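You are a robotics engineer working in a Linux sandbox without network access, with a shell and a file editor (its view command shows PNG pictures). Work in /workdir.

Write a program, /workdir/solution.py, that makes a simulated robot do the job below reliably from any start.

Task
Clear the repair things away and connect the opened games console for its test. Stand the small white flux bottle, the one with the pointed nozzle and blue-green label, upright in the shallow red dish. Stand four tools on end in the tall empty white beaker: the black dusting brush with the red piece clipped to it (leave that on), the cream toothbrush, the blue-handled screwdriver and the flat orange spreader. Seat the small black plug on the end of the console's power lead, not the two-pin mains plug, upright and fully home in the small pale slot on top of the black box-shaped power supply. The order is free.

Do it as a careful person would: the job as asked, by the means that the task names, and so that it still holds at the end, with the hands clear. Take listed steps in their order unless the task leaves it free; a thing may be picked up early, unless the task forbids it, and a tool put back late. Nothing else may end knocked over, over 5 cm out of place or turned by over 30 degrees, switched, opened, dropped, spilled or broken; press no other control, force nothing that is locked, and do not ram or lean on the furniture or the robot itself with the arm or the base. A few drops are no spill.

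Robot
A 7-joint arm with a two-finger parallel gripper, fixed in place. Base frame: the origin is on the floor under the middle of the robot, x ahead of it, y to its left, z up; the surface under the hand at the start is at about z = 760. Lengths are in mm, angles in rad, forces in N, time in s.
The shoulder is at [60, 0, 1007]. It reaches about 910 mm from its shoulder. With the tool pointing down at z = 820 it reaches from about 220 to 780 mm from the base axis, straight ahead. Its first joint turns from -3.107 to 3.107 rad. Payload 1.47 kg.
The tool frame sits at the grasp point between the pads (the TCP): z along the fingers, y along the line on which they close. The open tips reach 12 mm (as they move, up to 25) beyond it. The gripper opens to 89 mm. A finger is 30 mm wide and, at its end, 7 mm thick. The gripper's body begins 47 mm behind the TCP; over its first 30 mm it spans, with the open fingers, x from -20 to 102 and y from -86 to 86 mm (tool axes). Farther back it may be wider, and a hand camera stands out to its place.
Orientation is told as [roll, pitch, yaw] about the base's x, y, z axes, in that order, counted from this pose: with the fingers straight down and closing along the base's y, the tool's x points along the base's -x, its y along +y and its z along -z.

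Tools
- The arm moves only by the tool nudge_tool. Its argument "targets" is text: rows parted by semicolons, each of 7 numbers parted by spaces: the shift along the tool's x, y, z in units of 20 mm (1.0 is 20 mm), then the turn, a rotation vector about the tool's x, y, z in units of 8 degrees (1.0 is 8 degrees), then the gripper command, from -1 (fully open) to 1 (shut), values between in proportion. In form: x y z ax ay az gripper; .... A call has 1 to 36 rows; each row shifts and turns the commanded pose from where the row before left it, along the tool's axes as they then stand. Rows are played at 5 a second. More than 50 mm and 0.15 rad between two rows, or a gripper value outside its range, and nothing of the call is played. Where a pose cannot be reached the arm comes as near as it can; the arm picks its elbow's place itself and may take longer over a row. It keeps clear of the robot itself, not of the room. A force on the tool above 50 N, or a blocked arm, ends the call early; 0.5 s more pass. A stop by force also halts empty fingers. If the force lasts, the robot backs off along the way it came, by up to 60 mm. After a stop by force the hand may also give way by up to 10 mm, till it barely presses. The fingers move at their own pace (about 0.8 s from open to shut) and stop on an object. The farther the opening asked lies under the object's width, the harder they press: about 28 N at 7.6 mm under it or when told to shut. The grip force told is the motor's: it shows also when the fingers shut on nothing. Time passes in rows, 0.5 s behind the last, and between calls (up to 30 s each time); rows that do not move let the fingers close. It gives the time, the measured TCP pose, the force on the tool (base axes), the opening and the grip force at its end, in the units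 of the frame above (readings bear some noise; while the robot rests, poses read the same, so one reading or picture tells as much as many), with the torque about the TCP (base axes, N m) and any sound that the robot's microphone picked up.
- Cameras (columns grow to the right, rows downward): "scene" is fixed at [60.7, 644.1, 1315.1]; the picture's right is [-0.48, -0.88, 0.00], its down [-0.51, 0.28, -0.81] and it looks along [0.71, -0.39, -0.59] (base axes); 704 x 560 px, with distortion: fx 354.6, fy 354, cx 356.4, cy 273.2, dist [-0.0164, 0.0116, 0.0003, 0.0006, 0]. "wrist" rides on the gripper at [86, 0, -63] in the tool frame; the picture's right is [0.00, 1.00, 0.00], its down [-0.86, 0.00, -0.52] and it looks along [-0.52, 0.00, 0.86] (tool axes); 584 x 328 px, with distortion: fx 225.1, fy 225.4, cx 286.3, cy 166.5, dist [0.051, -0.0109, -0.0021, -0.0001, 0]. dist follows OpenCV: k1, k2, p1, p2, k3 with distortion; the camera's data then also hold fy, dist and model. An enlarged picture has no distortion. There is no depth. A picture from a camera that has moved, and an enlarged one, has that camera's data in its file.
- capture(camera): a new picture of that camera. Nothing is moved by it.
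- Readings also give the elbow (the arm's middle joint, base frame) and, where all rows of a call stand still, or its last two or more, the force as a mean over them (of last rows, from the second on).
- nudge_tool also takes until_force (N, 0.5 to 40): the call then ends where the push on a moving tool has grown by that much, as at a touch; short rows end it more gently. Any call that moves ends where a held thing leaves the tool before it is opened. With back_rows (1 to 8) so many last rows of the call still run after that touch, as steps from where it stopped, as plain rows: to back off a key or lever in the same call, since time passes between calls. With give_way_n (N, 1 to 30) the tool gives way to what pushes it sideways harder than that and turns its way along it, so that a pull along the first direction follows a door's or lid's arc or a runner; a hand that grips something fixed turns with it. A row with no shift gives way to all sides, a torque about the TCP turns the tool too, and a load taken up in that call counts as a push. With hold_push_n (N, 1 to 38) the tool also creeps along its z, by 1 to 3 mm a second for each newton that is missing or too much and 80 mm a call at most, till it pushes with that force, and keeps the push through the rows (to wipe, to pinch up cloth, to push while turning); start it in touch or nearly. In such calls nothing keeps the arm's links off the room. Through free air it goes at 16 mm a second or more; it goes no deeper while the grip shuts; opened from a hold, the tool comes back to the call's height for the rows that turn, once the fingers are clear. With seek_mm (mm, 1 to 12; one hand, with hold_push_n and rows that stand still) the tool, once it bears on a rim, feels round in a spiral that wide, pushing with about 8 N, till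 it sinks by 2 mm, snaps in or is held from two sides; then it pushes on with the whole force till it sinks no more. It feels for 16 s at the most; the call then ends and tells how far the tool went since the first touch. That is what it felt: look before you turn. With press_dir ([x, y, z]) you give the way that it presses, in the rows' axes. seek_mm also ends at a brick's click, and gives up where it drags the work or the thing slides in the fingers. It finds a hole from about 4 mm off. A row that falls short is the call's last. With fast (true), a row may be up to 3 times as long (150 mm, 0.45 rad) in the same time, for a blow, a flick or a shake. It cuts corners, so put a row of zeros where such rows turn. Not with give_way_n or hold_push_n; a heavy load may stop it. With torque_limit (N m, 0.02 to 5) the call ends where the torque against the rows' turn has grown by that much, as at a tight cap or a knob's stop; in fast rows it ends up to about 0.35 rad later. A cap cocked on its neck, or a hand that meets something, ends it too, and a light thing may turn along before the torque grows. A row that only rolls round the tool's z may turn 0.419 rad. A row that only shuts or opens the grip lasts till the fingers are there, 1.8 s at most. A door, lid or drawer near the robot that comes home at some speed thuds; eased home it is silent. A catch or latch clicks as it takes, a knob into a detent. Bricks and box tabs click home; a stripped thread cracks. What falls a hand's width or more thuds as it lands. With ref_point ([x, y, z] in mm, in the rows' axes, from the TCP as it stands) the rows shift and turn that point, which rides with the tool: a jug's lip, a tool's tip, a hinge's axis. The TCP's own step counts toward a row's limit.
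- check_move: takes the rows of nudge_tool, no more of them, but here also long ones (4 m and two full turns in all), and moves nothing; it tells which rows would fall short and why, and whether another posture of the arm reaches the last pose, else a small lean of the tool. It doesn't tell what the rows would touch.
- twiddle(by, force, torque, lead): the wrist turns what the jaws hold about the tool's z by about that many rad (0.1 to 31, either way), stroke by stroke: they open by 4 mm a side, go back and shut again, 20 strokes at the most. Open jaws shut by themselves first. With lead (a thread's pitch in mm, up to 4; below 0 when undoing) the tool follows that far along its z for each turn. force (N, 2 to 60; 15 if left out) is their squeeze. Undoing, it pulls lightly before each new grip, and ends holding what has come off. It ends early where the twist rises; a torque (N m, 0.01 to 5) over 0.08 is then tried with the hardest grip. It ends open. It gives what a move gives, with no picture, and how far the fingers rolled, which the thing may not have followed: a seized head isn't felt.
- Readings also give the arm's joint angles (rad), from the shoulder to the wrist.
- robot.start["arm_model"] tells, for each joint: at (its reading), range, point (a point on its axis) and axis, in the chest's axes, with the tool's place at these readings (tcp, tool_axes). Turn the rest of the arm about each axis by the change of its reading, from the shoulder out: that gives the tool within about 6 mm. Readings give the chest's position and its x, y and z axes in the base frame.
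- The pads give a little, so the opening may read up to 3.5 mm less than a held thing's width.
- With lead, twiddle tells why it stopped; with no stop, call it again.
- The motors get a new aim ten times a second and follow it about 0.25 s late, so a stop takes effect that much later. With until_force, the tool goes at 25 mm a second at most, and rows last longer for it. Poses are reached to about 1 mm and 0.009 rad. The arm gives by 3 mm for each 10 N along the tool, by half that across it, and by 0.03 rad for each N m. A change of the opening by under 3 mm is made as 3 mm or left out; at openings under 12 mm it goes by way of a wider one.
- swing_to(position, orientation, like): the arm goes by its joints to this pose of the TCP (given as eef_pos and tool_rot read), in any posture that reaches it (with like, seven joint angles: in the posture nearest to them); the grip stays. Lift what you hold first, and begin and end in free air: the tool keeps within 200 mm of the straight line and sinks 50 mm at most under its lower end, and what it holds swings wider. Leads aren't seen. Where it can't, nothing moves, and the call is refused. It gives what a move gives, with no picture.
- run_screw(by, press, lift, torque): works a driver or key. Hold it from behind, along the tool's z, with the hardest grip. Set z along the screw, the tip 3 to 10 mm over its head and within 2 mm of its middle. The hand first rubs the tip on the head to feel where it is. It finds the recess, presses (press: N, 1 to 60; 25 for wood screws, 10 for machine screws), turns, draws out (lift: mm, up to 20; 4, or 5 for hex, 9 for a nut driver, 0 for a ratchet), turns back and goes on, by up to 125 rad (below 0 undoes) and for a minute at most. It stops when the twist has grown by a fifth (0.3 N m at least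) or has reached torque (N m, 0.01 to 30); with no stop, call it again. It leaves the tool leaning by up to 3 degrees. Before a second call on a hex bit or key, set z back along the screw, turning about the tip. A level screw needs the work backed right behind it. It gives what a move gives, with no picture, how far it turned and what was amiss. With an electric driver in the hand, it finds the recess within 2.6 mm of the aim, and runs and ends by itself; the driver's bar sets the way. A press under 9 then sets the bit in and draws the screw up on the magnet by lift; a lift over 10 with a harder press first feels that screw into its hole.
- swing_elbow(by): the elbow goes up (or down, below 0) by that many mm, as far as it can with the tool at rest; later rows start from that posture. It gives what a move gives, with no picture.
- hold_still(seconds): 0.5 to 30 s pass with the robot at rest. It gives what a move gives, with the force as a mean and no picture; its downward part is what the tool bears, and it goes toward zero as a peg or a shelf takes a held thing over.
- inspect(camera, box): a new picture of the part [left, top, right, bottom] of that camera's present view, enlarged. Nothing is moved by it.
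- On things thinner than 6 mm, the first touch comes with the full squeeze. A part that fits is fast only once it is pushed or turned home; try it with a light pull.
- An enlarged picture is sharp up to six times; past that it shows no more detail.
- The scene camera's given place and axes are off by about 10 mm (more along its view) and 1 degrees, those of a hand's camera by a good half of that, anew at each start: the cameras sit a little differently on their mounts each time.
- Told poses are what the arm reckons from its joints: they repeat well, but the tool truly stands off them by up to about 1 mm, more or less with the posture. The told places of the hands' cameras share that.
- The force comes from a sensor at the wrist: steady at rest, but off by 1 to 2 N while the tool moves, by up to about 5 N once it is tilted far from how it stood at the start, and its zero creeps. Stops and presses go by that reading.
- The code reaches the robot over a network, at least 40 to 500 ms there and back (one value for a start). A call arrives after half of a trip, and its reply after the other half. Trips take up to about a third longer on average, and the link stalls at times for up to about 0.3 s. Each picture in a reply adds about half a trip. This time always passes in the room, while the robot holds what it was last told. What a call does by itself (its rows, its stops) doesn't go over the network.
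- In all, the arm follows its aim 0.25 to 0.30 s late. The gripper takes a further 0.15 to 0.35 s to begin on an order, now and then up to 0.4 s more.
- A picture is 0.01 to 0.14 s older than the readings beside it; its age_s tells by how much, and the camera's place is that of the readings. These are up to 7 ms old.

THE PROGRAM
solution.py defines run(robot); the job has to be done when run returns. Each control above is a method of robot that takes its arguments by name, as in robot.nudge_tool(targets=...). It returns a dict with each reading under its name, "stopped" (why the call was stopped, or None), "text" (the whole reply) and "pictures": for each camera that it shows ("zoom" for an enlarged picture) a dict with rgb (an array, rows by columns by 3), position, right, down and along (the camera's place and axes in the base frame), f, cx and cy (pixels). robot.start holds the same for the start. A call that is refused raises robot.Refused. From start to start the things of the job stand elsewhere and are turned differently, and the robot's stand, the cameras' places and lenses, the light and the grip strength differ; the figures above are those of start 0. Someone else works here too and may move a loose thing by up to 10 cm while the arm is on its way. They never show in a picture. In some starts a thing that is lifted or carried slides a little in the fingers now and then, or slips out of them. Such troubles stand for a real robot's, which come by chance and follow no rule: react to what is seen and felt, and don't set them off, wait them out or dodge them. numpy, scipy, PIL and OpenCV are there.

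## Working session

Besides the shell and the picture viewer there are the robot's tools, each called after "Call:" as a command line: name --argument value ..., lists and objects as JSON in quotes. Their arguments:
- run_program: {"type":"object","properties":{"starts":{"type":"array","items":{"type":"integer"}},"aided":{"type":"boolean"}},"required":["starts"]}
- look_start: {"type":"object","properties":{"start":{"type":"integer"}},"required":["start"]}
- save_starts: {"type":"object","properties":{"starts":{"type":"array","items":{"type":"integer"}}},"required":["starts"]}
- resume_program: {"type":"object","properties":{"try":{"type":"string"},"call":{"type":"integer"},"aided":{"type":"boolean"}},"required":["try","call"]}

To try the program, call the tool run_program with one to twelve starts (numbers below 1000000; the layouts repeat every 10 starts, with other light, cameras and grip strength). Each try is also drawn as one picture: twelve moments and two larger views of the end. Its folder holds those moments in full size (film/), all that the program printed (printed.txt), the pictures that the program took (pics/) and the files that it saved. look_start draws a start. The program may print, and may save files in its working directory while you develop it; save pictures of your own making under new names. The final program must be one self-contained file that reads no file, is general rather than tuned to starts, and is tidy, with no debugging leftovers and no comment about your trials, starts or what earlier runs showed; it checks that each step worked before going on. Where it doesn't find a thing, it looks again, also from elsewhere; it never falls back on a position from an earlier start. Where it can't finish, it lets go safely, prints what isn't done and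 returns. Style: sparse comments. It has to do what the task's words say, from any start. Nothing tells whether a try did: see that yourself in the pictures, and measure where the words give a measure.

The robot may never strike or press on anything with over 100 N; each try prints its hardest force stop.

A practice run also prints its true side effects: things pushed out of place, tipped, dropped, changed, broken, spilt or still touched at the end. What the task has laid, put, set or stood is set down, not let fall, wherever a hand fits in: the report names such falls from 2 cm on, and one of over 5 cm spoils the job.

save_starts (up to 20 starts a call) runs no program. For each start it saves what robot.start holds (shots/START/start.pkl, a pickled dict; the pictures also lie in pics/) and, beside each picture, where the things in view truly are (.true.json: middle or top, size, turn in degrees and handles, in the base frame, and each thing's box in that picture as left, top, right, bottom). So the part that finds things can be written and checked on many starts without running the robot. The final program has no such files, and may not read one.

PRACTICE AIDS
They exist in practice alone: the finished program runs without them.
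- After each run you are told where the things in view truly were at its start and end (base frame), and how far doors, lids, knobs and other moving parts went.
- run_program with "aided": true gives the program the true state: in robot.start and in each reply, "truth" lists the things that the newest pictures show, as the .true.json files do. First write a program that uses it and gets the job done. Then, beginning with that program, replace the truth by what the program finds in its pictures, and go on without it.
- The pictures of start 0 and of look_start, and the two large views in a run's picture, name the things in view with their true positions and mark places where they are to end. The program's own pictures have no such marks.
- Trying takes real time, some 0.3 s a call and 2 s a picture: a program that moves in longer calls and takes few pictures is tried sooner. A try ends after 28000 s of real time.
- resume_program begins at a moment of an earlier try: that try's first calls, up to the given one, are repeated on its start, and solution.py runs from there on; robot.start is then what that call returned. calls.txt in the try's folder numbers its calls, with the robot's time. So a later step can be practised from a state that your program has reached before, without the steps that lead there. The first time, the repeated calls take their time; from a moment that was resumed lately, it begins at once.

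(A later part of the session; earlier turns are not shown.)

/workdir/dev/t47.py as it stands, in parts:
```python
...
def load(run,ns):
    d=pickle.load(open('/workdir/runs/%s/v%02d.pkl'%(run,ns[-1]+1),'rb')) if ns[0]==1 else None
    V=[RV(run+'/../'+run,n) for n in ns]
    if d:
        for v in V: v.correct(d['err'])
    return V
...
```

```bash
cd /workdir && cat dev/src/20_things.py dev/src/22_bench.py
```

```text
# ---------------------------------------------------------------- things

def box(x0, x1, half_width, z0, z1):
    return np.array(list(product((x0, x1), (-half_width, half_width), (z0, z1))), float)


def drum(*rings, x=0.):
    """An upright round solid from (radius, height) pairs."""
    circle = heading(np.arange(0, 360, 10) * DEG)
    return np.concatenate([circle * radius + [x, 0, z] for radius, z in rings])


def rod(z, *rings):
    """A lying round solid from (x, y, radius) triples."""
    circle = np.roll(heading(np.arange(0, 360, 30) * DEG), 1, axis=1)
    return np.concatenate([circle * radius + [x, y, z] for x, y, radius in rings])


@dataclass(eq=False)
class Shape:
    """Convex parts as (colour, weight, corners), over the bench top; the first is the one searched for."""
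    name: str
    parts: list
    round: bool = False
    least: float = .45

    def balls(self):
        """Spheres (x, y, z, radius) that roughly fill it."""
        balls = []
        for _, _, corners in self.parts:
            low, high = corners.min(0), corners.max(0)
            radius = np.sort(high - low)[1] / 2
            reach = np.maximum((high - low) / 2 - radius, 0)
            count = int(reach.max() / 6) + 2
            balls += [(*((low + high) / 2 + reach * s), radius) for s in np.linspace(-1, 1, count)]
        return np.array(balls)


@dataclass(eq=False)
class Sighting:
    shape: Shape
    place: np.ndarray
    axes: np.ndarray
    score: float = 0.
    tumbled: bool = False

    @property
    def yaw(self):
        return bearing(self.axes[:, 0])

    @property
    def middle(self):
        corners = np.vstack(self.solids())
        return (corners.min(0) + corners.max(0)) / 2

    def point(self, local):
        return self.place + np.asarray(local, float) @ self.axes.T

    def solids(self):
        return [self.point(corners) for _, _, corners in self.shape.parts]

    def balls(self):
        balls = self.shape.balls()
        return np.column_stack([self.point(balls[:, :3]), balls[:, 3]])

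    def carried(self, p, axes):
        """From the axes of a tool at this pose into the base frame."""
        return replace(self, place=p + axes @ self.place, axes=axes @ self.axes)

    def held(self, p, axes):
        return replace(self, place=(self.place - p) @ axes, axes=axes.T @ self.axes)


BEAKER_RADIUS, BEAKER_HEIGHT, BEAKER_FLOOR = 47.5, 130., 4.
DISH_FLOOR = 4.
SUPPLY_HEIGHT, SOCKET = 48., np.array([61.5, 0., 48.])
BARREL_END, BARREL_LENGTH = np.array([0., 0., 2.]), 19.

BEAKER = Shape('beaker', [('grey', 1, drum((43, 0), (BEAKER_RADIUS, BEAKER_HEIGHT)))], True)
DISH = Shape('dish', [('red', 1, drum((31, 0), (40, 11), (43, 19)))], True)
BOTTLE = Shape('flux bottle', [('label', 2, drum((17.5, 0), (17.5, 72), (13, 80), (12, 96))),
                               ('pale', 1, drum((17.5, 62), (17.5, 72), (12, 96), (2.5, 117)))], True)
SPREADER = Shape('spreader', [('glossy orange', 2, box(-62.5, 37.5, 5.3, 0, 8.5)),
                              ('glossy orange', 1, box(37.5, 62.5, 7.5, 0, 1.5))])
SCREWDRIVER = Shape('screwdriver', [('blue', 2, rod(7.5, (-65.5, 0, 5), (-60, 0, 7.5), (8, 0, 7))),
                                    ('other', 1, rod(7.5, (10.5, 0, 2), (65.5, 0, 1.5)))])
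TOOTHBRUSH = Shape('toothbrush', [('cream', 2, rod(6, (-28, 0, 4.5), (-10, 0, 7), (65, 0, 7.5), (94, 0, 3.5))),
                                  ('cream', .5, rod(5, (-60, 0, 3.6), (-28, 0, 3.6))),
                                  ('grey', 1, box(-94, -66, 7, 7, 15))])
BRUSH = Shape('brush', [('red', 2, box(-33, -4.5, 33.5, 3, 16)),
                        ('grey', 1, box(-4.5, 4.5, 38.5, 1, 18)),
                        ('black', .5, rod(9, (5, -1, 7.5), (21, 0, 7.5), (48, 10, 7.5))),
                        ('black', .5, rod(9, (48, 10, 7.5), (98, 20, 4)))])
SUPPLY = Shape('power supply', [('grey', 1, box(-78, 78, 35, 0, SUPPLY_HEIGHT)),
                                ('light', .5, drum((6, SUPPLY_HEIGHT), x=SOCKET[0]))], least=.35)
PLUG = Shape('plug', [('dark', 1, np.vstack([drum((5, 15), (5, 18.6), x=-3), rod(18, (19, 0, 3))]))], least=.42)

ON_ITS_SIDE = Sighting(BOTTLE, np.array([48, 0, 17.5]), turn([0, -np.pi / 2, 0]))
BODY, NECK = ON_ITS_SIDE.solids()
FALLEN_BOTTLE = Shape('flux bottle', [('white', 2, BODY), ('label', 1, BODY), ('pale', 1, NECK), ('light', .5, NECK)],
                      least=.52)


def mean_seen(values, axis, unseen=0.):
    seen = np.isfinite(values)
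    count = seen.sum(axis)
    return np.where(count > 0, np.where(seen, values, 0).sum(axis) / np.maximum(count, 1), unseen)


def agreement(sighting, views, moves, pivot, margin):
    """For each small shift and turn: how much more the parts have their colours inside than outside."""
    turns = turn(moves[:, 3:]).transpose(0, 2, 1)
    total = np.zeros(len(moves))
    for colour, weight, corners in sighting.shape.parts:
        depth = np.sort(np.ptp(corners, axis=0))[:2].max() / 2 * .7
        steps = []
        for view in views:
            points, outward = view.outline(sighting.point(corners))
            pixel = np.linalg.norm(points[0] - view.place) / view.focal[0]
            near = max(margin, pixel)
            offsets = np.array([-min(3 * near, depth), -min(near, depth / 1.5), 1.3 * near, 3 * near])
            probes = (points + offsets[:, None, None] * outward - pivot).reshape(-1, 3)
            values = view.sample(colour, probes @ turns + (pivot + moves[:, :3])[:, None]).reshape(len(moves), 4, -1)
            steps.append((values[:, :2].sum(1) - values[:, 2:].sum(1)) / 2)
        steps = np.hstack(steps)
        total += weight * np.nansum(steps, 1) / np.maximum(np.isfinite(steps).sum(1), 34)
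    return total / sum(part[1] for part in sighting.shape.parts)


def refine(sighting, views, steps, shifts=np.eye(3)[:2], turns=(UP,), pivot=(0, 0, 0)):
    """Pattern search along some directions, and about some axes through a point of the thing."""
    size = max(np.abs(corners - pivot).max() for _, _, corners in sighting.shape.parts)
    freedoms = [(*shift, 0, 0, 0) for shift in shifts]
    freedoms += [(0, 0, 0, *(axis * 1.5 / size)) for axis in turns
                 if not (sighting.shape.round and abs(axis @ sighting.axes[:, 2]) > .9)]
    pattern = np.array(list(product((0, -1, 1), repeat=len(freedoms)))) @ np.array(freedoms, float)
    for step in steps:
        for _ in range(4):
            centre = sighting.point(pivot)
            scores = agreement(sighting, views, pattern * step, centre, step)
            best = scores.argmax()
            shift, rotation = pattern[best, :3] * step, turn(pattern[best, 3:] * step)
            sighting = replace(sighting, place=centre + shift + rotation @ (sighting.place - centre),
                               axes=rotation @ sighting.axes, score=scores[best])
            if best == 0:
                break
    return sighting


def guesses(like, views, low, high, count):
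    """The likeliest places and yaws within a patch for a thing that is as high and as tilted as this one."""
    shape, level, tilt = like.shape, like.place[2], turn(-UP * like.yaw) @ like.axes
    colour, corners = shape.parts[0][0], shape.parts[0][2] @ tilt.T
    extent = np.ptp(corners[:, :2], axis=0)
    cell = np.clip(extent.min() / 4, 2, 6)
    middle = at_height((corners.min(0) + corners.max(0)) / 2, .75 * corners[:, 2].max())
    x, y = np.meshgrid(np.arange(low[0], high[0], cell), np.arange(low[1], high[1], cell), indexing='ij')
    grid = np.stack([x, y, np.full_like(x, level + middle[2])], -1)
    values = np.array([view.sample(colour, grid) for view in views])
    image = (np.nansum(values, 0) / (np.isfinite(values).sum(0) + .5)).astype(np.float32)
    half = int(extent.max() * .6 / cell) + 5
    yaws = np.arange(0, np.pi, 4 if shape.round else min(extent.min() / extent.max(), .25))
    responses = []
    for yaw in yaws:
        inside = np.zeros((2 * half + 1,) * 2, np.uint8)
        flat = ((corners - middle) @ turn(UP * yaw).T)[:, 1::-1] / cell + half
        cv2.fillConvexPoly(inside, cv2.convexHull(np.round(flat).astype(np.int32)), 1)
        around = cv2.dilate(inside, np.ones((9, 9))) - cv2.dilate(inside, np.ones((3, 3)))
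        responses.append(cv2.filter2D(image, -1, inside / inside.sum() - around / around.sum()))
    best, which = np.max(responses, 0), np.argmax(responses, 0)
    peaks = np.argwhere((best == ndimage.maximum_filter(best, half)) & (best > .12))
    peaks = sorted(map(tuple, peaks), key=lambda at: -best[at])[:count]
    return [replace(like, place=at_height(grid[at] - turn(UP * yaw) @ middle, level), axes=turn(UP * yaw) @ tilt)
            for at in peaks for yaw in yaws[which[at]] + np.array([0] if shape.round else [0, np.pi])]


def best_of(starts, views, was=None, within=np.inf):
    """The best sighting that these guesses lead to, or None if there is no good one.

    An earlier sighting is a guess too, and where a thing's ends look alike it tells which way the thing points.
    """
    def merit(seen):
        if was is None:
            return seen.score
        return (apart(seen.place, was.place) < within) * (seen.score + .08 * (seen.axes[:, 0] @ was.axes[:, 0] > .8))

    found = [refine(start, views, (3, 1.5, .8)) for start in (*starts, was) if start is not None]
    if not found:
        return None
    best = max(found, key=merit)
    ends = [best] if best.shape.round else [best, replace(best, axes=turn(UP * np.pi) @ best.axes)]
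    best = max((refine(end, views, (3, 1.5, .8, .3)) for end in ends), key=merit)
    least = best.shape.least if was is None else min(best.shape.least, .3 if best.tumbled else Shape.least)
    return best if min(best.score, merit(best)) > least else None


def find_near(was, view, within):
    return best_of(guesses(was, [view], was.place - within - 70, was.place + within + 70, 5), [view], was, within)


def lying(shape, roll=0., pitch=0., height=0.):
    """A thing that is rolled and pitched, with its lowest corner this high over the bench."""
    seen = Sighting(shape, np.zeros(3), Rotation.from_euler('xy', [roll, pitch]).as_matrix())
    return replace(seen, place=(TABLE + height - np.vstack(seen.solids())[:, 2].min()) * UP)


def settle(seen, views, steps):
    """Refine a sighting in every way that shows. Only the brush shows how it is rolled."""
    turns = (UP, np.cross(UP, heading(seen.yaw)), seen.axes[:, 0])[:3 if seen.shape is BRUSH else 2]
    return refine(replace(seen, tumbled=True), views, steps, np.eye(3), turns, seen.shape.parts[0][2].mean(0))


def tumbles(shape, views, near, reach):
    """The likeliest poses of a thing that has fallen near a place and may lean on other things; best first."""
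    rolls = np.arange(0, 360, 90) * DEG if shape is BRUSH else [0]
    pitches = (0, -.3, .3, -.6, .6, *[1.5] * (shape is FALLEN_BOTTLE))
    found = [guess for lie in product(rolls, pitches, (0, 22, SUPPLY_HEIGHT))
             for guess in guesses(lying(shape, *lie), views, near - reach, near + reach, reach // 60)]
    for improve, keep in ((lambda seen: refine(seen, views, (5,), turns=()), 50),
                          (lambda seen: refine(seen, views, (5, 3), np.eye(3), pivot=shape.parts[0][2].mean(0)), 8),
                          (lambda seen: settle(seen, views, (5, 3, 1.5)), 8)):
        found = sorted(map(improve, found), key=lambda seen: -seen.score)[:keep]
    return found


def level_shifts(guess, reach, step):
    return guess + np.mgrid[-reach:reach:step, -reach:reach:step, :1].reshape(3, -1).T


def peak(centres, scores, least):
    return centres[scores > scores.max() - .03].mean(0) if scores.max() > least else None


def arcs(view, centres, radii, angles):
    """The picture's brightness along level arcs, by radius, centre and angle."""
    return np.array([view.sample('light', centres[:, None] + heading(angles) * radius) for radius in radii])


def ring_centre(view, guess, reach):
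    """The middle of the socket's pale ring, or None."""
    centres = level_shifts(guess, reach, .3)
    hole, inner, outer, top = arcs(view, centres, (2.3, 3.5, 5.4, 6.6), np.arange(0, 360, 10) * DEG)
    edges = [np.nansum(np.tanh(step / .2), 1) / 36 for step in (outer - top, inner - hole)]
    return peak(centres, np.abs(edges[0]) + edges[1], 1.2)


def barrel_centre(view, guess, ahead):
    """The middle of an end of the plug's barrel, which is darker than any shadow, from its edge `ahead`; or None."""
    centres = level_shifts(guess, 9, .3)
    centres = centres[np.abs((centres - guess) @ np.cross(UP, ahead)) < 3.5]
    light = arcs(view, centres, (2, 3.4, 4.8, 5.8), bearing(ahead) + np.arange(-65, 66, 5) * DEG)
    inside = light[:3].max(0)
    darkest = np.percentile(np.nan_to_num(inside), 10)
    edge = np.tanh((light[3] - inside) / .3) * ramp(inside - darkest, .5, .2)
    return peak(centres, np.nan_to_num(edge).mean(1), .2)


def rim_centre(view, guess):
    """The middle of the beaker's rim, which shows as a thin bright line, or None."""
    centres = np.vstack([level_shifts(guess + rise * UP, 14, 1) for rise in np.linspace(-6, 6, 9)])
    outward = heading(np.arange(0, 360, 5) * DEG)
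    across = 3.5 * unit(np.cross(guess + outward * BEAKER_RADIUS - view.place, np.cross(UP, outward)))
    rim, *sides = (view.sample('light', centres[:, None] + outward * (BEAKER_RADIUS - 1) + side * across)
                   for side in (0, -1, 1))
    ridge = np.tanh((rim - np.maximum(*sides)) / .08)
    return peak(centres, np.nansum(ridge, 1) / np.maximum(np.isfinite(ridge).sum(1), 25), .3)


# ---------------------------------------------------------------- room on the bench

class Bench:
    """Where the things of the job are, where the hand last touched them, and how high everything else stands."""
    CELL = 8.
    CORNER = np.array([120., -500., TABLE + CELL / 2])
    SIZE = (112, 182, 28)
    LEVELS = (np.arange(SIZE[2]) + 1) * CELL
    LOW_CLUTTER = 90.

    def __init__(self):
        self.things, self.touched = {}, {}
        self.heights = np.zeros(self.SIZE[:2])
        self.inset = np.zeros(self.SIZE[:2])
        self.beaker_top = BEAKER_HEIGHT
        self.field = np.full(self.SIZE, 200.)
        self.hollow = None
        self.contents = np.zeros((0, 3))

    def carve(self, views):
        """Space is free wherever a camera sees the wood through it. Only pale things can be tall."""
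        grid = self._grid()
        wood, solid, pale = np.zeros((3, *self.SIZE), np.float32)
        for view in views:
            known = view.cover([corners for seen in self.things.values() for corners in seen.solids()])
            view.maps['bare'] = cv2.erode(np.nan_to_num(view.colour('wood')), np.ones((3, 3)))
            view.maps['clutter'] = view.colour('other') * (1 - cv2.dilate(known, np.ones((9, 9))))
            wood += view.sample('bare', grid) > .6
            clutter = view.sample('clutter', grid) > .5
            solid += clutter
            pale += clutter & (view.sample('pale', grid) > .5)
        filled = np.cumprod(wood == 0, axis=2) * (solid >= 2)
        filled *= (self.LEVELS <= self.LOW_CLUTTER) | (pale >= .75 * solid)
        heights = (filled * self.LEVELS).max(2) * (self.inset > self.CELL)
        self.heights = np.maximum(ndimage.grey_opening(heights, 2), np.minimum(heights, self.CELL))

    def _grid(self):
        return self.CORNER + np.moveaxis(np.indices(self.SIZE), 0, -1) * self.CELL

    def outline(self, views):
        """The bench top is the hull of the large patches of its wood. A side patch by the robot's stand is floor."""
        level = self._grid()[:, :, 0]
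        bare = mean_seen(np.array([view.sample('bench', level) for view in views]), 0) > .45
        patches, _ = ndimage.label(ndimage.binary_opening(bare, np.ones((4, 4))))
        sizes = np.bincount(patches.ravel())[patches] * (patches > 0)
        floor = np.isin(patches, patches[0]) & (sizes < sizes.max())
        cells = np.argwhere((sizes > 120) & ~floor)
        top = np.zeros(self.SIZE[:2], np.uint8)
        if len(cells) > 3:
            cv2.fillConvexPoly(top, cv2.convexHull(cells[:, ::-1].astype(np.int32)), 1)
        self.inset = (ndimage.distance_transform_edt(top) - ndimage.distance_transform_edt(1 - top)) * self.CELL

    def regard(self, but=None, open_beaker=False):
        """Prepare distances to everything but the thing being handled."""
        heights = self.heights.copy()
        self.hollow = self.things[BEAKER].place if open_beaker else None
        for shape, seen in self.things.items():
            if shape is not but and not (shape is BEAKER and open_beaker):
                for corners in seen.solids():
                    cells = np.round((corners - self.CORNER)[:, 1::-1] / self.CELL).astype(np.int32)
                    top = self.beaker_top if shape is BEAKER else corners[:, 2].max() - TABLE
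                    part = cv2.fillConvexPoly(np.zeros_like(heights), cv2.convexHull(cells), float(top))
                    heights = np.maximum(heights, part)
        if but in self.things and self.things[but].tumbled:
            heights = self._lowered(heights, self.things[but].balls())
        free = self.LEVELS - self.CELL / 2 > heights[..., None]
        self.field = ndimage.distance_transform_edt(free, self.CELL) - self.CELL / 2

    def _lowered(self, heights, balls):
        """What a thing lies on must not keep the fingers from it."""
        gaps, nearest = cKDTree(balls[:, :2]).query(self._grid()[:, :, 0, :2])
        lift = np.maximum(balls[:, 2] - balls[:, 3] - TABLE, 0)[nearest] * (gaps < balls[nearest, 3] + 35)
        return np.clip(lift - 10, heights - lift, heights)

    def _lookup(self, values, points):
        cells = np.moveaxis((points - self.CORNER) / self.CELL, -1, 0)
        return ndimage.map_coordinates(values, cells[:values.ndim], order=1, mode='nearest')

    def distance(self, points):
        beyond = np.maximum(points[..., 2] - TABLE - self.SIZE[2] * self.CELL, 0)
        distance = self._lookup(self.field, points) + .8 * beyond
        if self.hollow is not None:
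            off = points - self.hollow
            wall = np.hypot(np.hypot(off[..., 0], off[..., 1]) - BEAKER_RADIUS + 1.5,
                            np.maximum(off[..., 2] - BEAKER_HEIGHT + 1.5, 0))
            distance = np.minimum(distance, wall - 1.5)
            near = np.hypot(off[..., 0], off[..., 1]) < BEAKER_RADIUS + 20
            if len(self.contents):
                distance[near] = np.minimum(distance[near], cKDTree(self.contents).query(off[near])[0] + 1)
        return distance

    def from_edge(self, points):
        """How far inside the bench top's edge these points lie."""
        return self._lookup(self.inset, points)
```

```bash
cd /workdir && cat dev/src/24_arm.py dev/src/28_plans.py
```

```text
# ---------------------------------------------------------------- arm

class Chain:
    """Kinematics of the arm for many postures at once, from the model that the robot tells."""

    def __init__(self, start):
        model, chest = start['arm_model'], np.array(start['chest axes'], float)
        self.at = np.array(model['at'])
        self.low, self.high = np.array(model['range']).T + [[.07], [-.07]]
        self.low[3] = .45
        self.points = np.array(model['point']) @ chest + start['chest position']
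        self.axes = unit(np.array(model['axis']) @ chest)
        self.tcp = np.array(model['tcp']) @ chest + start['chest position']
        self.tool = Rotation.from_matrix((np.array(model['tool_axes']) @ chest).T).as_matrix()

    def forward(self, q):
        """TCP, tool axes, and a point on each joint's axis with its direction."""
        q = np.atleast_2d(q) - self.at
        rot, shift = np.tile(np.eye(3), (len(q), 1, 1)), np.zeros((len(q), 3))
        points, axes = np.empty((2, len(q), 7, 3))
        for j in range(7):
            points[:, j], axes[:, j] = rot @ self.points[j] + shift, rot @ self.axes[j]
            cross, angle = np.cross(np.eye(3), self.axes[j]), q[:, j, None, None]
            rot = rot @ (np.eye(3) + np.sin(angle) * cross + (1 - np.cos(angle)) * (cross @ cross))
            shift = points[:, j] - rot @ self.points[j]
        return rot @ self.tcp + shift, rot @ self.tool, points, axes

    def seed(self, p, axes, flipped):
        """Rough elbow-up postures, with the wrist bent one way or the other."""
        wrist = p - 247 * axes[:, :, 2] - SHOULDER
        radius = np.hypot(wrist[:, 0], wrist[:, 1])
        q = np.zeros((len(p), 7))
        q[:, 0] = np.arctan2(wrist[:, 1], wrist[:, 0])
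        q[:, 1] = np.interp(radius, [150, 400, 600, 720], [-.6, .1, .7, 1.2]) - wrist[:, 2] / 900
        q[:, 3] = np.interp(radius, [150, 400, 600, 720], [2.6, 1.8, 1.2, .6])
        q[:, 5] = np.pi / 2
        _, tool, _, joint_axes = self.forward(q)
        across, forearm, fingers = tool[:, :, 2], joint_axes[:, 4], axes[:, :, 2]
        q[:, 4] = np.arctan2((np.cross(across, fingers) * forearm).sum(1), (across * fingers).sum(1))
        q[:, 5] = np.arccos(np.clip((forearm * fingers).sum(1), -1, 1))
        if flipped:
            q[:, 4], q[:, 5] = wrap(q[:, 4] + np.pi), -q[:, 5]
        rest = self.forward(q)[1].transpose(0, 2, 1) @ axes
        q[:, 6] = np.arctan2(rest[:, 1, 0] - rest[:, 0, 1], rest[:, 0, 0] + rest[:, 1, 1])
        return np.clip(q, self.low, self.high)

    def solve(self, p, axes, q, rounds=28):
        """Postures near q for these poses, as near as they can be reached, and whether they are."""
        for i in range(rounds):
            tcp, tool, points, joint_axes = self.forward(q)
            twist = Rotation.from_matrix(axes @ tool.transpose(0, 2, 1)).as_rotvec()
            error = np.hstack([(p - tcp) / 300, twist])
            jacobian = np.concatenate([np.cross(joint_axes, tcp[:, None] - points) / 300, joint_axes], 2)
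            pull = -q * [0, 0, .3, 0, 0, 0, 0] * (i < rounds - 8)
            left = error - np.einsum('nji,nj->ni', jacobian, pull)
            damping = (5e-4 + .1 * (error ** 2).sum(1))[:, None, None] * np.eye(6)
            weights = np.linalg.solve(jacobian.transpose(0, 2, 1) @ jacobian + damping, left[..., None])
            step = pull + (jacobian @ weights)[..., 0]
            q = np.clip(q + step / np.maximum(1, np.abs(step).max(1) / .35)[:, None], self.low, self.high)
        return q, np.abs(error).max(1) < .004


HOPELESS = 12.
HAND_BALLS = np.array([(0, -25, -72, 27), (0, 25, -72, 27), (0, -20, -115, 36), (0, 20, -115, 36),
                       (0, 0, -160, 48), (0, 0, -205, 48), (0, 0, -247, 50), (-50, 0, -105, 27),
                       (86, -9, -63, 24), (86, 9, -63, 24), (58, 0, -100, 20)], float)


def finger_balls(gap):
    tip = tip_reach(gap)
    profile = ((11, 3.5, tip - 4, 4), (9, 5, tip - 13, 6), (7, 8, tip - 24, 8), (4, 12, tip - 42, 12), (0, 22, -45, 19))
    return np.array([(front * x, side * (gap / 2 + y), z, radius)
                     for x, y, z, radius in profile for front in (-1, 1) for side in (-1, 1)])


def to_segment(points, a, b):
    share = np.clip(((points - a) * (b - a)).sum(-1) / ((b - a) ** 2).sum(-1), 0, 1)
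    return np.linalg.norm(points - a - share[..., None] * (b - a), axis=-1)


def placed(balls, p, axes):
    return p[:, None] + balls[:, :3] @ axes.transpose(0, 2, 1), balls[:, 3]


def tightness(room):
    return (9 * ramp(room, 24, -76)) ** 2


@dataclass(eq=False)
class Option:
    """A pose of the tool, and the offsets from it through which the tool comes there in straight lines."""
    p: np.ndarray
    axes: np.ndarray
    way: tuple = ()
    cost: float = 0.
    note: object = None
    posture: np.ndarray = None


class Arm:
    def __init__(self, robot, bench):
        self.robot, self.bench = robot, bench
        self.chain = Chain(robot.start)
        self.lens = robot.start['pictures']['wrist']
        self.mount_error, self.white = np.zeros(6), None
        self.opening = OPEN
        self.load = self.grip = None
        self._read(robot.start)

    def _read(self, reply):
        if 'eef_pos' in reply:
            self.p = np.array(reply['eef_pos'], float)
            self.axes = Rotation.from_euler('xyz', reply['tool_rot']).as_matrix() @ TOOL_DOWN
            self.q = np.array(reply['joint angles'], float)
            self.gap = reply['finger_gap']
            self.force = np.array(reply['wrist_force'], float)

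    def call(self, control, **arguments):
        try:
            reply = getattr(self.robot, control)(**arguments)
        except self.robot.Refused as refusal:
            raise Refusal(f'the robot refused {control}: {refusal}') from None
        self._read(reply)
        if self.load is not None:
            name = self.load.shape.name
            self.bench.touched[name] = self.carried().middle
            if self.gap < self.grip.width / 3 or 'left the tool' in str(reply.get('stopped')):
                self.load = None
                raise Trouble(f'the {name} slipped out of the fingers')
        return reply

    def carried(self):
        return self.load.carried(self.p, self.axes)

    def _targets(self, rows):
        command = np.clip(1 - 2 * self.opening / OPEN, -1, 1)
        return '; '.join(' '.join(f'{value:.4f}' for value in (*row, command)) for row in rows)

    def _line(self, start, start_axes, p, axes, step):
        twist = Rotation.from_matrix(start_axes.T @ axes).as_rotvec()
        count = np.ceil(max(np.linalg.norm(p - start) / step, np.linalg.norm(twist) / .14))
        count = int(np.clip(count, 1, 36))
        return [(*((p - start) @ start_axes @ turn(twist * i / count) / count / 20), *(twist / count / (8 * DEG)))
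                for i in range(count)]

    def can_reach(self, option):
        rows, start, start_axes = [], self.p, self.axes
        for offset in (*option.way[1:], 0):
            rows += self._line(start, start_axes, option.p + offset, option.axes, 25)
            start, start_axes = option.p + offset, option.axes
        return not self.call('check_move', targets=self._targets(rows)).get('would fall short')

    def move(self, p, axes=None, step=25., force=None):
        """Go in a straight line, with `force` only as far as a touch."""
        rows = self._line(self.p, self.axes, p, self.axes if axes is None else axes, step)
        reply = self.call('nudge_tool', targets=self._targets(rows), **({'until_force': force} if force else {}))
        if reply['stopped'] and not force:
            raise Trouble(f'a move was stopped: {reply["stopped"]}')
        return reply

    def set_fingers(self, opening):
        self.opening = opening
        self.call('nudge_tool', targets=self._targets(np.zeros((2, 6))))

    def swing(self, q):
        p, axes = (value[0] for value in self.chain.forward(q)[:2])
        angles = Rotation.from_matrix(axes @ TOOL_DOWN).as_euler('xyz')
        reply = self.call('swing_to', position=p.tolist(), orientation=angles.tolist(), like=q.tolist())
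        if reply['stopped']:
            raise Trouble(f'a swing was stopped: {reply["stopped"]}')

    def look(self, at=None, span=None):
        """A picture from the hand, enlarged to `span` mm around a place if a span is given."""
        if span is None:
            picture = self.call('capture', camera='wrist')['pictures']['wrist']
        else:
            local = (at - self.p - self.axes @ CAMERA) @ self.axes @ CAMERA_AXES - self.mount_error[:3]
            size = np.array(self.lens['rgb'].shape[1::-1])
            half = size / 2 * np.clip(span / local[2] * self.lens['f'] / size[1], 1 / 6, 1)
            middle = local[:2] / local[2] * self.lens['f'] + [self.lens['cx'], self.lens['cy']]
            middle = np.clip(middle, half, size - half)
            frame = [int(value) for value in (*(middle - half), *(middle + half))]
            picture = self.call('inspect', camera='wrist', box=frame)['pictures']['zoom']
        view = View(picture, self.axes, self.white)
        view.correct(self.mount_error)
        fingers = finger_solids(self.gap, margin=4 if self.white is None else 1)
        view.hide([self.p + corners @ self.axes.T for corners in fingers])
        return view

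    def _fine_balls(self, gap):
        return finger_balls(gap) if self.load is None else np.vstack([finger_balls(gap), self.load.balls()])

    def _beside(self, centres, radii):
        return (np.minimum(self.bench.distance(centres), centres[..., 2] - TABLE) - radii).min(1)

    def hand_room(self, p, axes, gap):
        """Least distance of the hand from anything. Fingers and load need less, so theirs counts threefold."""
        centres, radii = placed(self._fine_balls(gap), p, axes)
        return np.minimum(3 * (self.bench.distance(centres) - radii).min(1), self._beside(*placed(HAND_BALLS, p, axes)))

    def arm_room(self, q, gap):
        """Least distance of the forearm from anything, and of the hand from the arm."""
        p, axes, joints, joint_axes = self.chain.forward(q)
        forearm = joints[:, 4, None] - joint_axes[:, 4, None] * np.array([0., 60, 130, 200, 270, 340])[:, None]
        centres, radii = placed(np.vstack([HAND_BALLS, self._fine_balls(gap)]), p, axes)
        own = np.minimum(to_segment(centres, at_height(SHOULDER, TABLE - 50), SHOULDER),
                         to_segment(centres, SHOULDER, joints[:, 3, None])) - 85
        return np.minimum((own - radii).min(1), self._beside(forearm, np.array([70, 75, 60, 55, 55, 60])))

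    def _postures(self, points, axes, flipped, gap):
        """The first posture of each way through these points, and how awkward the way is."""
        q, reached = self.chain.solve(points[-1], axes, self.chain.seed(points[-1], axes, flipped))
        path = [q]
        for p in points[-2::-1]:
            q, fine = self.chain.solve(p, axes, q, 16)
            reached &= fine
            path += list(np.linspace(path[-1], q, 4)[1:])
        path = np.array(path)
        room = self.arm_room(path.reshape(-1, 7), gap).reshape(len(path), -1).min(0)
        slack = np.minimum(path - self.chain.low, self.chain.high - path).min((0, 2))
        cost = (tightness(room) + 1.5 * ramp(slack, .25, 0) + ramp(path[..., 1].min(0), -.8, -1.2)
                + 12 * ramp(np.ptp(path, axis=0).max(1), .6, 1.8) ** 2 + 1.5 * ramp(np.abs(q[:, 4]), 1.9, 3)
                + .08 * np.abs(q - self.q).max(1))
        return q, np.where(reached, cost, np.inf)

    def rank(self, options, gap=None, batch=250):
        """The options that can be reached, with the cost of tight room and awkward postures added; best first."""
        if not options:
            return []
        gap = gap or self.gap
        axes = np.array([option.axes for option in options])
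        points = np.array([[option.p + offset for offset in (*option.way, 0)] for option in options]).swapaxes(0, 1)
        samples = [points[0], *(p for a, b in zip(points, points[1:]) for p in np.linspace(a, b, 5)[1:])]
        costs = tightness(np.min([self.hand_room(p, axes, gap) for p in samples], 0)) + [o.cost for o in options]
        order, ranked = np.argsort(costs), []
        for some in np.split(order, range(batch, len(order), batch)):
            if costs[some[0]] > min([HOPELESS] + [option.cost + .3 for option in ranked]):
                break
            for flipped in (False, True):
                postures, extra = self._postures(points[:, some], axes[some], flipped, gap)
                ranked += [replace(options[i], cost=cost, posture=q)
                           for i, q, cost in zip(some, postures, costs[some] + extra) if cost < HOPELESS]
        return sorted(ranked, key=lambda option: option.cost)

    def _route(self, goal, lift, straight):
        """Postures from here to the goal: up, across and down again."""
        (here, there), _, _, _ = self.chain.forward(np.array([self.q, goal]))
        count = int(np.ceil(max(np.abs(goal - self.q)[:6].max() / .8, abs(goal[6] - self.q[6]) / 1.6, .1)))
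        q = np.linspace(self.q, goal, count + 1)
        p, axes, _, _ = self.chain.forward(q)
        line = np.linspace(here, there, count + 1)
        p = line if straight else np.column_stack([p[:, :2], line[:, 2]])
        if lift is not None:
            p[:, 2] = max(here[2], there[2]) + lift
        stops = [self.q]
        for stop in [*self.chain.solve(p, axes, q, 8)[0], goal]:
            if np.abs(stop - stops[-1]).max() > .03:
                stops.append(stop)
        return np.array(stops if len(stops) > 1 else [self.q, goal])

    def _route_cost(self, stops):
        path = np.vstack([np.linspace(a, b, 14) for a, b in zip(stops, stops[1:])])
        p, axes, _, _ = self.chain.forward(path)
        room = np.min([self._beside(*placed(self._fine_balls(self.gap), p, axes)), self.hand_room(p, axes, self.gap),
                       self.arm_room(path, self.gap)], 0)
        wanted = np.minimum(*(np.linalg.norm(p - p[i], axis=1) / 5 + room[i] for i in (0, -1)))
        cost = np.maximum(np.minimum(wanted, 45) - 5 - room, 0).max() + len(stops)
        if self.load is not None:
            cost += np.maximum(50 - self.bench.from_edge(p + axes @ self.load.place), 0).max() / 8
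        return cost

    def travel(self, goal):
        """Swing to a posture by the lowest route that has room, keeping a load over the bench."""
        refused = []
        for _ in range(4):
            routes = [(self._route(goal, lift, straight), (lift or 0) / 25)
                      for lift, straight in product((None, 0, 50, 100, 160), (True, False))]
            costs = [self._route_cost(stops) + extra
                     + 12 * sum(np.abs(stops[1] - stop).max() < .08 for stop in refused) for stops, extra in routes]
            for stop in routes[np.argmin(costs)][0][1:]:
                try:
                    self.swing(stop)
                except Refusal:
                    refused.append(stop)
                    break
            else:
                return
        raise Refusal('the arm found no way')

    def approach(self, ranked):
        """Go to the start of the way of the best option from which the robot can go on."""
        failed = []
        for option in ranked:
            if len(failed) < 4 and all(np.abs(option.posture - posture).max() > .3 for posture in failed):
                with suppress(Refusal):
                    self.travel(option.posture)
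                    if not option.way or self.can_reach(option):
                        return option
                failed.append(option.posture)
        raise Trouble('there is no clear way for the hand')


# ---------------------------------------------------------------- grips and goals

@dataclass(eq=False)
class Grip:
    """Where the low corner of the finger tips goes on a thing, and which way along it the fingers lean.

    Angles are in degrees, the preferred one first. `foot` is the end that the thing is stood on. `face` is how far
    the hand is rolled about the part it takes, and `bend` how far that part is bent from the thing's length.
    """
    point: tuple
    width: float
    foot: tuple = None
    direction: float = 0.
    opening: float = 48.
    tilts: tuple = (45, 52, 38, 60, 30)
    skews: tuple = (0, -10, 10, -20, 20, -30, 30, -42, 42)
    rolls: tuple = (0,)
    face: float = 0.
    bend: float = 0.
    cost: float = 0.

    @property
    def corner(self):
        return np.array([-15, 0, tip_reach(self.width)])

    def hand(self, tilt, skew=0, roll=0):
        """The tool's axes in those of the thing."""
        part = turn(UP * self.bend * DEG) @ turn([self.face * DEG, 0, 0])
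        return part @ hand((self.direction + skew) * DEG, tilt * DEG, roll * DEG)


def middle_grips(width, *places, **more):
    return [Grip((x - 12 * np.cos(direction * DEG), 0, 1.5), width, direction=direction, tilts=(10, 25, 0, 35, 45),
                 cost=abs(x - places[0]) / 40, **more)
            for x in places for direction in (0, 180)]


def all_round(grips, height, step):
    """These grips from faces that lie `step` degrees apart, round a part whose axis is this high."""
    return [replace(grip, face=face, point=height * UP + turn(UP * grip.bend * DEG)
                    @ turn([face * DEG, 0, 0]) @ (grip.point - height * UP))
            for face in range(0, 360, step) for grip in grips]


GRIPS = {
    SPREADER: [Grip((-50, 0, 1.5), 10.5, (62.5, 0, 1)), Grip((28, 0, 1.5), 10.5, (-62.5, 0, 4), 180, cost=2.5)],
    SCREWDRIVER: [Grip((-53, 0, 1.5), 15, (65.5, 0, 7.5))],
    TOOTHBRUSH: [Grip((-80, 0, 1.5), 14, (94, 0, 6)), Grip((66, 0, 1.5), 14, (-94, 0, 9), 180, cost=2.5)],
    BRUSH: all_round([Grip((-37, 0, 2), 67.5, (98, 0, 9.5), opening=81, tilts=(30, 36, 24, 42), skews=(0, -4, 4))],
                     9.5, 180),
    BOTTLE: [Grip((0, 0, 38), 33, opening=70, tilts=(38, 46, 54, 62), skews=tuple(range(0, 360, 15)))],
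    FALLEN_BOTTLE: all_round([Grip((x, 0, 3), width, opening=70, tilts=(55, 62, 48, 40), skews=(0, -8, 8, -16, 16),
                                   cost=cost) for x, width, cost in ((-14, 33, 0), (-50, 25, 3))], 17.5, 20),
    PLUG: [Grip((24, 0, 6), 11, direction=180, opening=32, tilts=(0,), skews=(0, -10, 10),
                rolls=(0, -5, 5, -9, 9, -13, 13, -18, 18))],
}
TURNING_GRIPS = {
    SPREADER: middle_grips(10.5, -10, -35, 15),
    SCREWDRIVER: middle_grips(15, -25, -45, -8),
    TOOTHBRUSH: middle_grips(14, 15, 45),
    BRUSH: all_round(middle_grips(15, 55, 68, 44, opening=34, skews=(0, -8, 8, -16, 16), bend=11), 9, 30),
    FALLEN_BOTTLE: middle_grips(33, 10, opening=66),
}
SPARE_DEPTH = 7.


def grasp(seen, grip, tilt, skew, roll):
    """On a tumbled thing, whose height and roll are less sure, the fingers go deeper and more nearly level."""
    axes = seen.axes @ grip.hand(tilt, skew, roll)
    levelled = seen.tumbled * np.clip(np.arcsin(axes[2, 1]), -.3, .3)
    axes = turn(levelled * unit(np.cross(UP, axes[:, 1]))) @ axes
    point, slope = seen.point(grip.point) + seen.tumbled * SPARE_DEPTH * axes[:, 2], abs(axes[2, 1])
    point[2] = max(point[2], TABLE + 1.5 + slope * (grip.opening / 2 + 7))
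    too_high = ramp((point - seen.point(grip.point))[2] / grip.width, .4, .7)
    cost = (grip.cost + abs(tilt - grip.tilts[0]) / 15 + (slope / .207) ** 2 + abs(levelled)
            + (not seen.shape.round) * (skew / 22) ** 2 + HOPELESS * too_high)
    return Option(point - axes @ grip.corner, axes, (60 * (UP - axes[:, 2]),), cost, (seen, grip, tilt, skew, roll))


def grasps(seen, grips):
    return [grasp(seen, grip, *angles) for grip in grips if (seen.axes @ grip.hand(grip.tilts[0]))[2, 2] < -.2
            for angles in product(grip.tilts, grip.skews, grip.rolls)]


def gripped(shape, grip, tilt):
    """A thing in the axes of the tool, once the pads have squared it up."""
    axes = grip.hand(tilt).T
    return Sighting(shape, grip.corner - axes @ grip.point, axes)


@dataclass(eq=False)
class Goal:
    """A pose for the load relative to what takes it, the way in to it, and the height left under it."""
    place: np.ndarray
    axes: np.ndarray
    entry: np.ndarray
    cost: float = 0.
    drop: float = 0.
    side: float = 0.

    def option(self, load, origin):
        axes = self.axes @ load.axes.T
        return Option(origin + self.place - axes @ load.place, axes, (self.entry,), self.cost, self)


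def leaning(grip, foot, top, spin, drop, cost, side, straight_down=False):
    """A tool on its end in the beaker, from `foot` on the floor to `top` at the rim, held from the side `spin`."""
    along = unit(top - foot + (BEAKER_HEIGHT - BEAKER_FLOOR) * UP)
    axes = turn_between(UP, along) @ hand(spin, -np.pi / 2) @ grip.hand(0).T
    place = foot + BEAKER_FLOOR * UP + drop * along - axes @ grip.foot
    return Goal(place, axes, (158 - drop) * (UP if straight_down else along), cost + (drop / 16) ** 2, drop, side)


AROUND = np.arange(0, 360, 15) * DEG


def beaker_goals(shape, grip, side):
    """The short tools lean to one side, the brush takes the middle and the toothbrush what is left.

    A tool that sags in the fingers points away from the hand, so it gets room on that side.
    """
    goals = []
    if shape is BRUSH:
        for spin, lean, across, shift, drop in product(AROUND, (11, 3, 19), (0, 9), (2, -3), (15, 19, 25)):
            cost = abs(lean - 11) / 20 + abs(shift - 2) / 7 + across / 15
            foot, top = turn(UP * spin) @ [shift + lean, across, 0], shift * heading(spin)
            goals.append(leaning(grip, foot, top, spin, drop, cost, spin + np.pi, straight_down=True))
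    elif shape is TOOTHBRUSH:
        for way, spin, (foot, top) in product(AROUND, AROUND[::2], ((16, 28), (24, 30), (8, 20))):
            cost = abs(top - foot - 12) / 20 + 2 * ramp(apart(top * heading(way), 22 * heading(spin)), 28, 46)
            goals.append(leaning(grip, foot * heading(way), top * heading(way), spin, 0, cost, side))
    else:
        for way, half, swerve, (foot, top), drop in product(AROUND, (-1, 1), (0, -.4, .4, -.8, .8),
                                                            ((4, 22), (-4, 16)), (0, 7, 15)):
            cost = 3 * np.sin(way - side) ** 2 + .5 * np.sin((way - side) / 2) ** 2 + abs(swerve) + (4 - foot) / 10
            ends = np.array([[foot, 11 * half, 0], [top, 14 * half, 0]]) @ turn(UP * way).T
            goals.append(leaning(grip, *ends, way + .3 * half + np.pi + swerve, drop, cost, way))
    return goals


def crowding(goal, balls, others):
    """How much a tool on its way to a goal presses on those already there. Low down they give way easily."""
    centres = goal.place + balls[:, :3] @ goal.axes.T + np.array([0, .15, .3])[:, None, None] * goal.entry
    room = np.minimum(others.query(centres, distance_upper_bound=20)[0], 20) - balls[:, 3]
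    return np.where(centres[..., 2] > 100, 9 * ramp(room, 8, -4) ** 2, 2 * ramp(room, 2, -8)).max()


def dish_goals():
    return [Goal(DISH_FLOOR * UP, turn(UP * spin), 60 * UP) for spin in AROUND]
```

```bash
cd /workdir && python3 - <<'E'
import pickle,glob
for f in sorted(glob.glob('shots/*/start.pkl'))[:20]:
    s=pickle.load(open(f,'rb'))
    print(f, s['chest position'], s['eef_pos'])
E
cp solution.py dev/solution_final_050.py; md5sum solution.py
```

```text
shots/0/start.pkl [0.0, -0.0, 1007.0] [393.0, 244.6, 1126.0]
shots/1/start.pkl [-0.1, -0.0, 1007.0] [375.7, 110.5, 1103.1]
shots/10/start.pkl [0.2, 0.1, 1007.0] [384.1, 78.4, 1185.9]
shots/11/start.pkl [0.1, 0.0, 1006.9] [293.2, 129.7, 1206.1]
shots/12/start.pkl [0.1, -0.1, 1007.1] [370.0, 219.8, 1121.3]
shots/13/start.pkl [0.0, -0.1, 1007.0] [166.7, 326.4, 1152.8]
shots/14/start.pkl [0.0, -0.1, 1007.2] [394.2, 236.9, 1205.2]
shots/15/start.pkl [-0.1, 0.0, 1006.8] [441.6, 174.7, 1140.3]
shots/16/start.pkl [0.1, 0.0, 1006.9] [391.3, 0.6, 1113.8]
shots/17/start.pkl [0.1, 0.1, 1006.8] [383.5, 314.7, 1178.8]
shots/18/start.pkl [-0.0, -0.0, 1007.0] [404.1, -5.0, 1198.3]
shots/19/start.pkl [-0.0, 0.1, 1006.9] [417.7, 61.3, 1124.6]
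shots/2/start.pkl [0.0, -0.0, 1007.2] [347.4, 278.9, 1207.4]
shots/3/start.pkl [-0.0, -0.0, 1007.0] [374.1, 67.2, 1114.5]
shots/4/start.pkl [-0.1, 0.1, 1006.9] [390.4, -28.1, 1181.7]
shots/5/start.pkl [-0.1, -0.1, 1007.0] [99.3, 427.1, 1201.5]
shots/6/start.pkl [-0.1, -0.0, 1006.9] [318.0, 335.7, 1141.7]
shots/7/start.pkl [0.1, -0.2, 1007.0] [345.5, 236.8, 1195.6]
shots/8/start.pkl [0.2, -0.1, 1007.0] [285.1, 228.7, 1190.0]
shots/9/start.pkl [0.1, -0.0, 1007.0] [395.4, 173.2, 1138.3]
b02920c1c0124c277917012faf2011bc  solution.py
```

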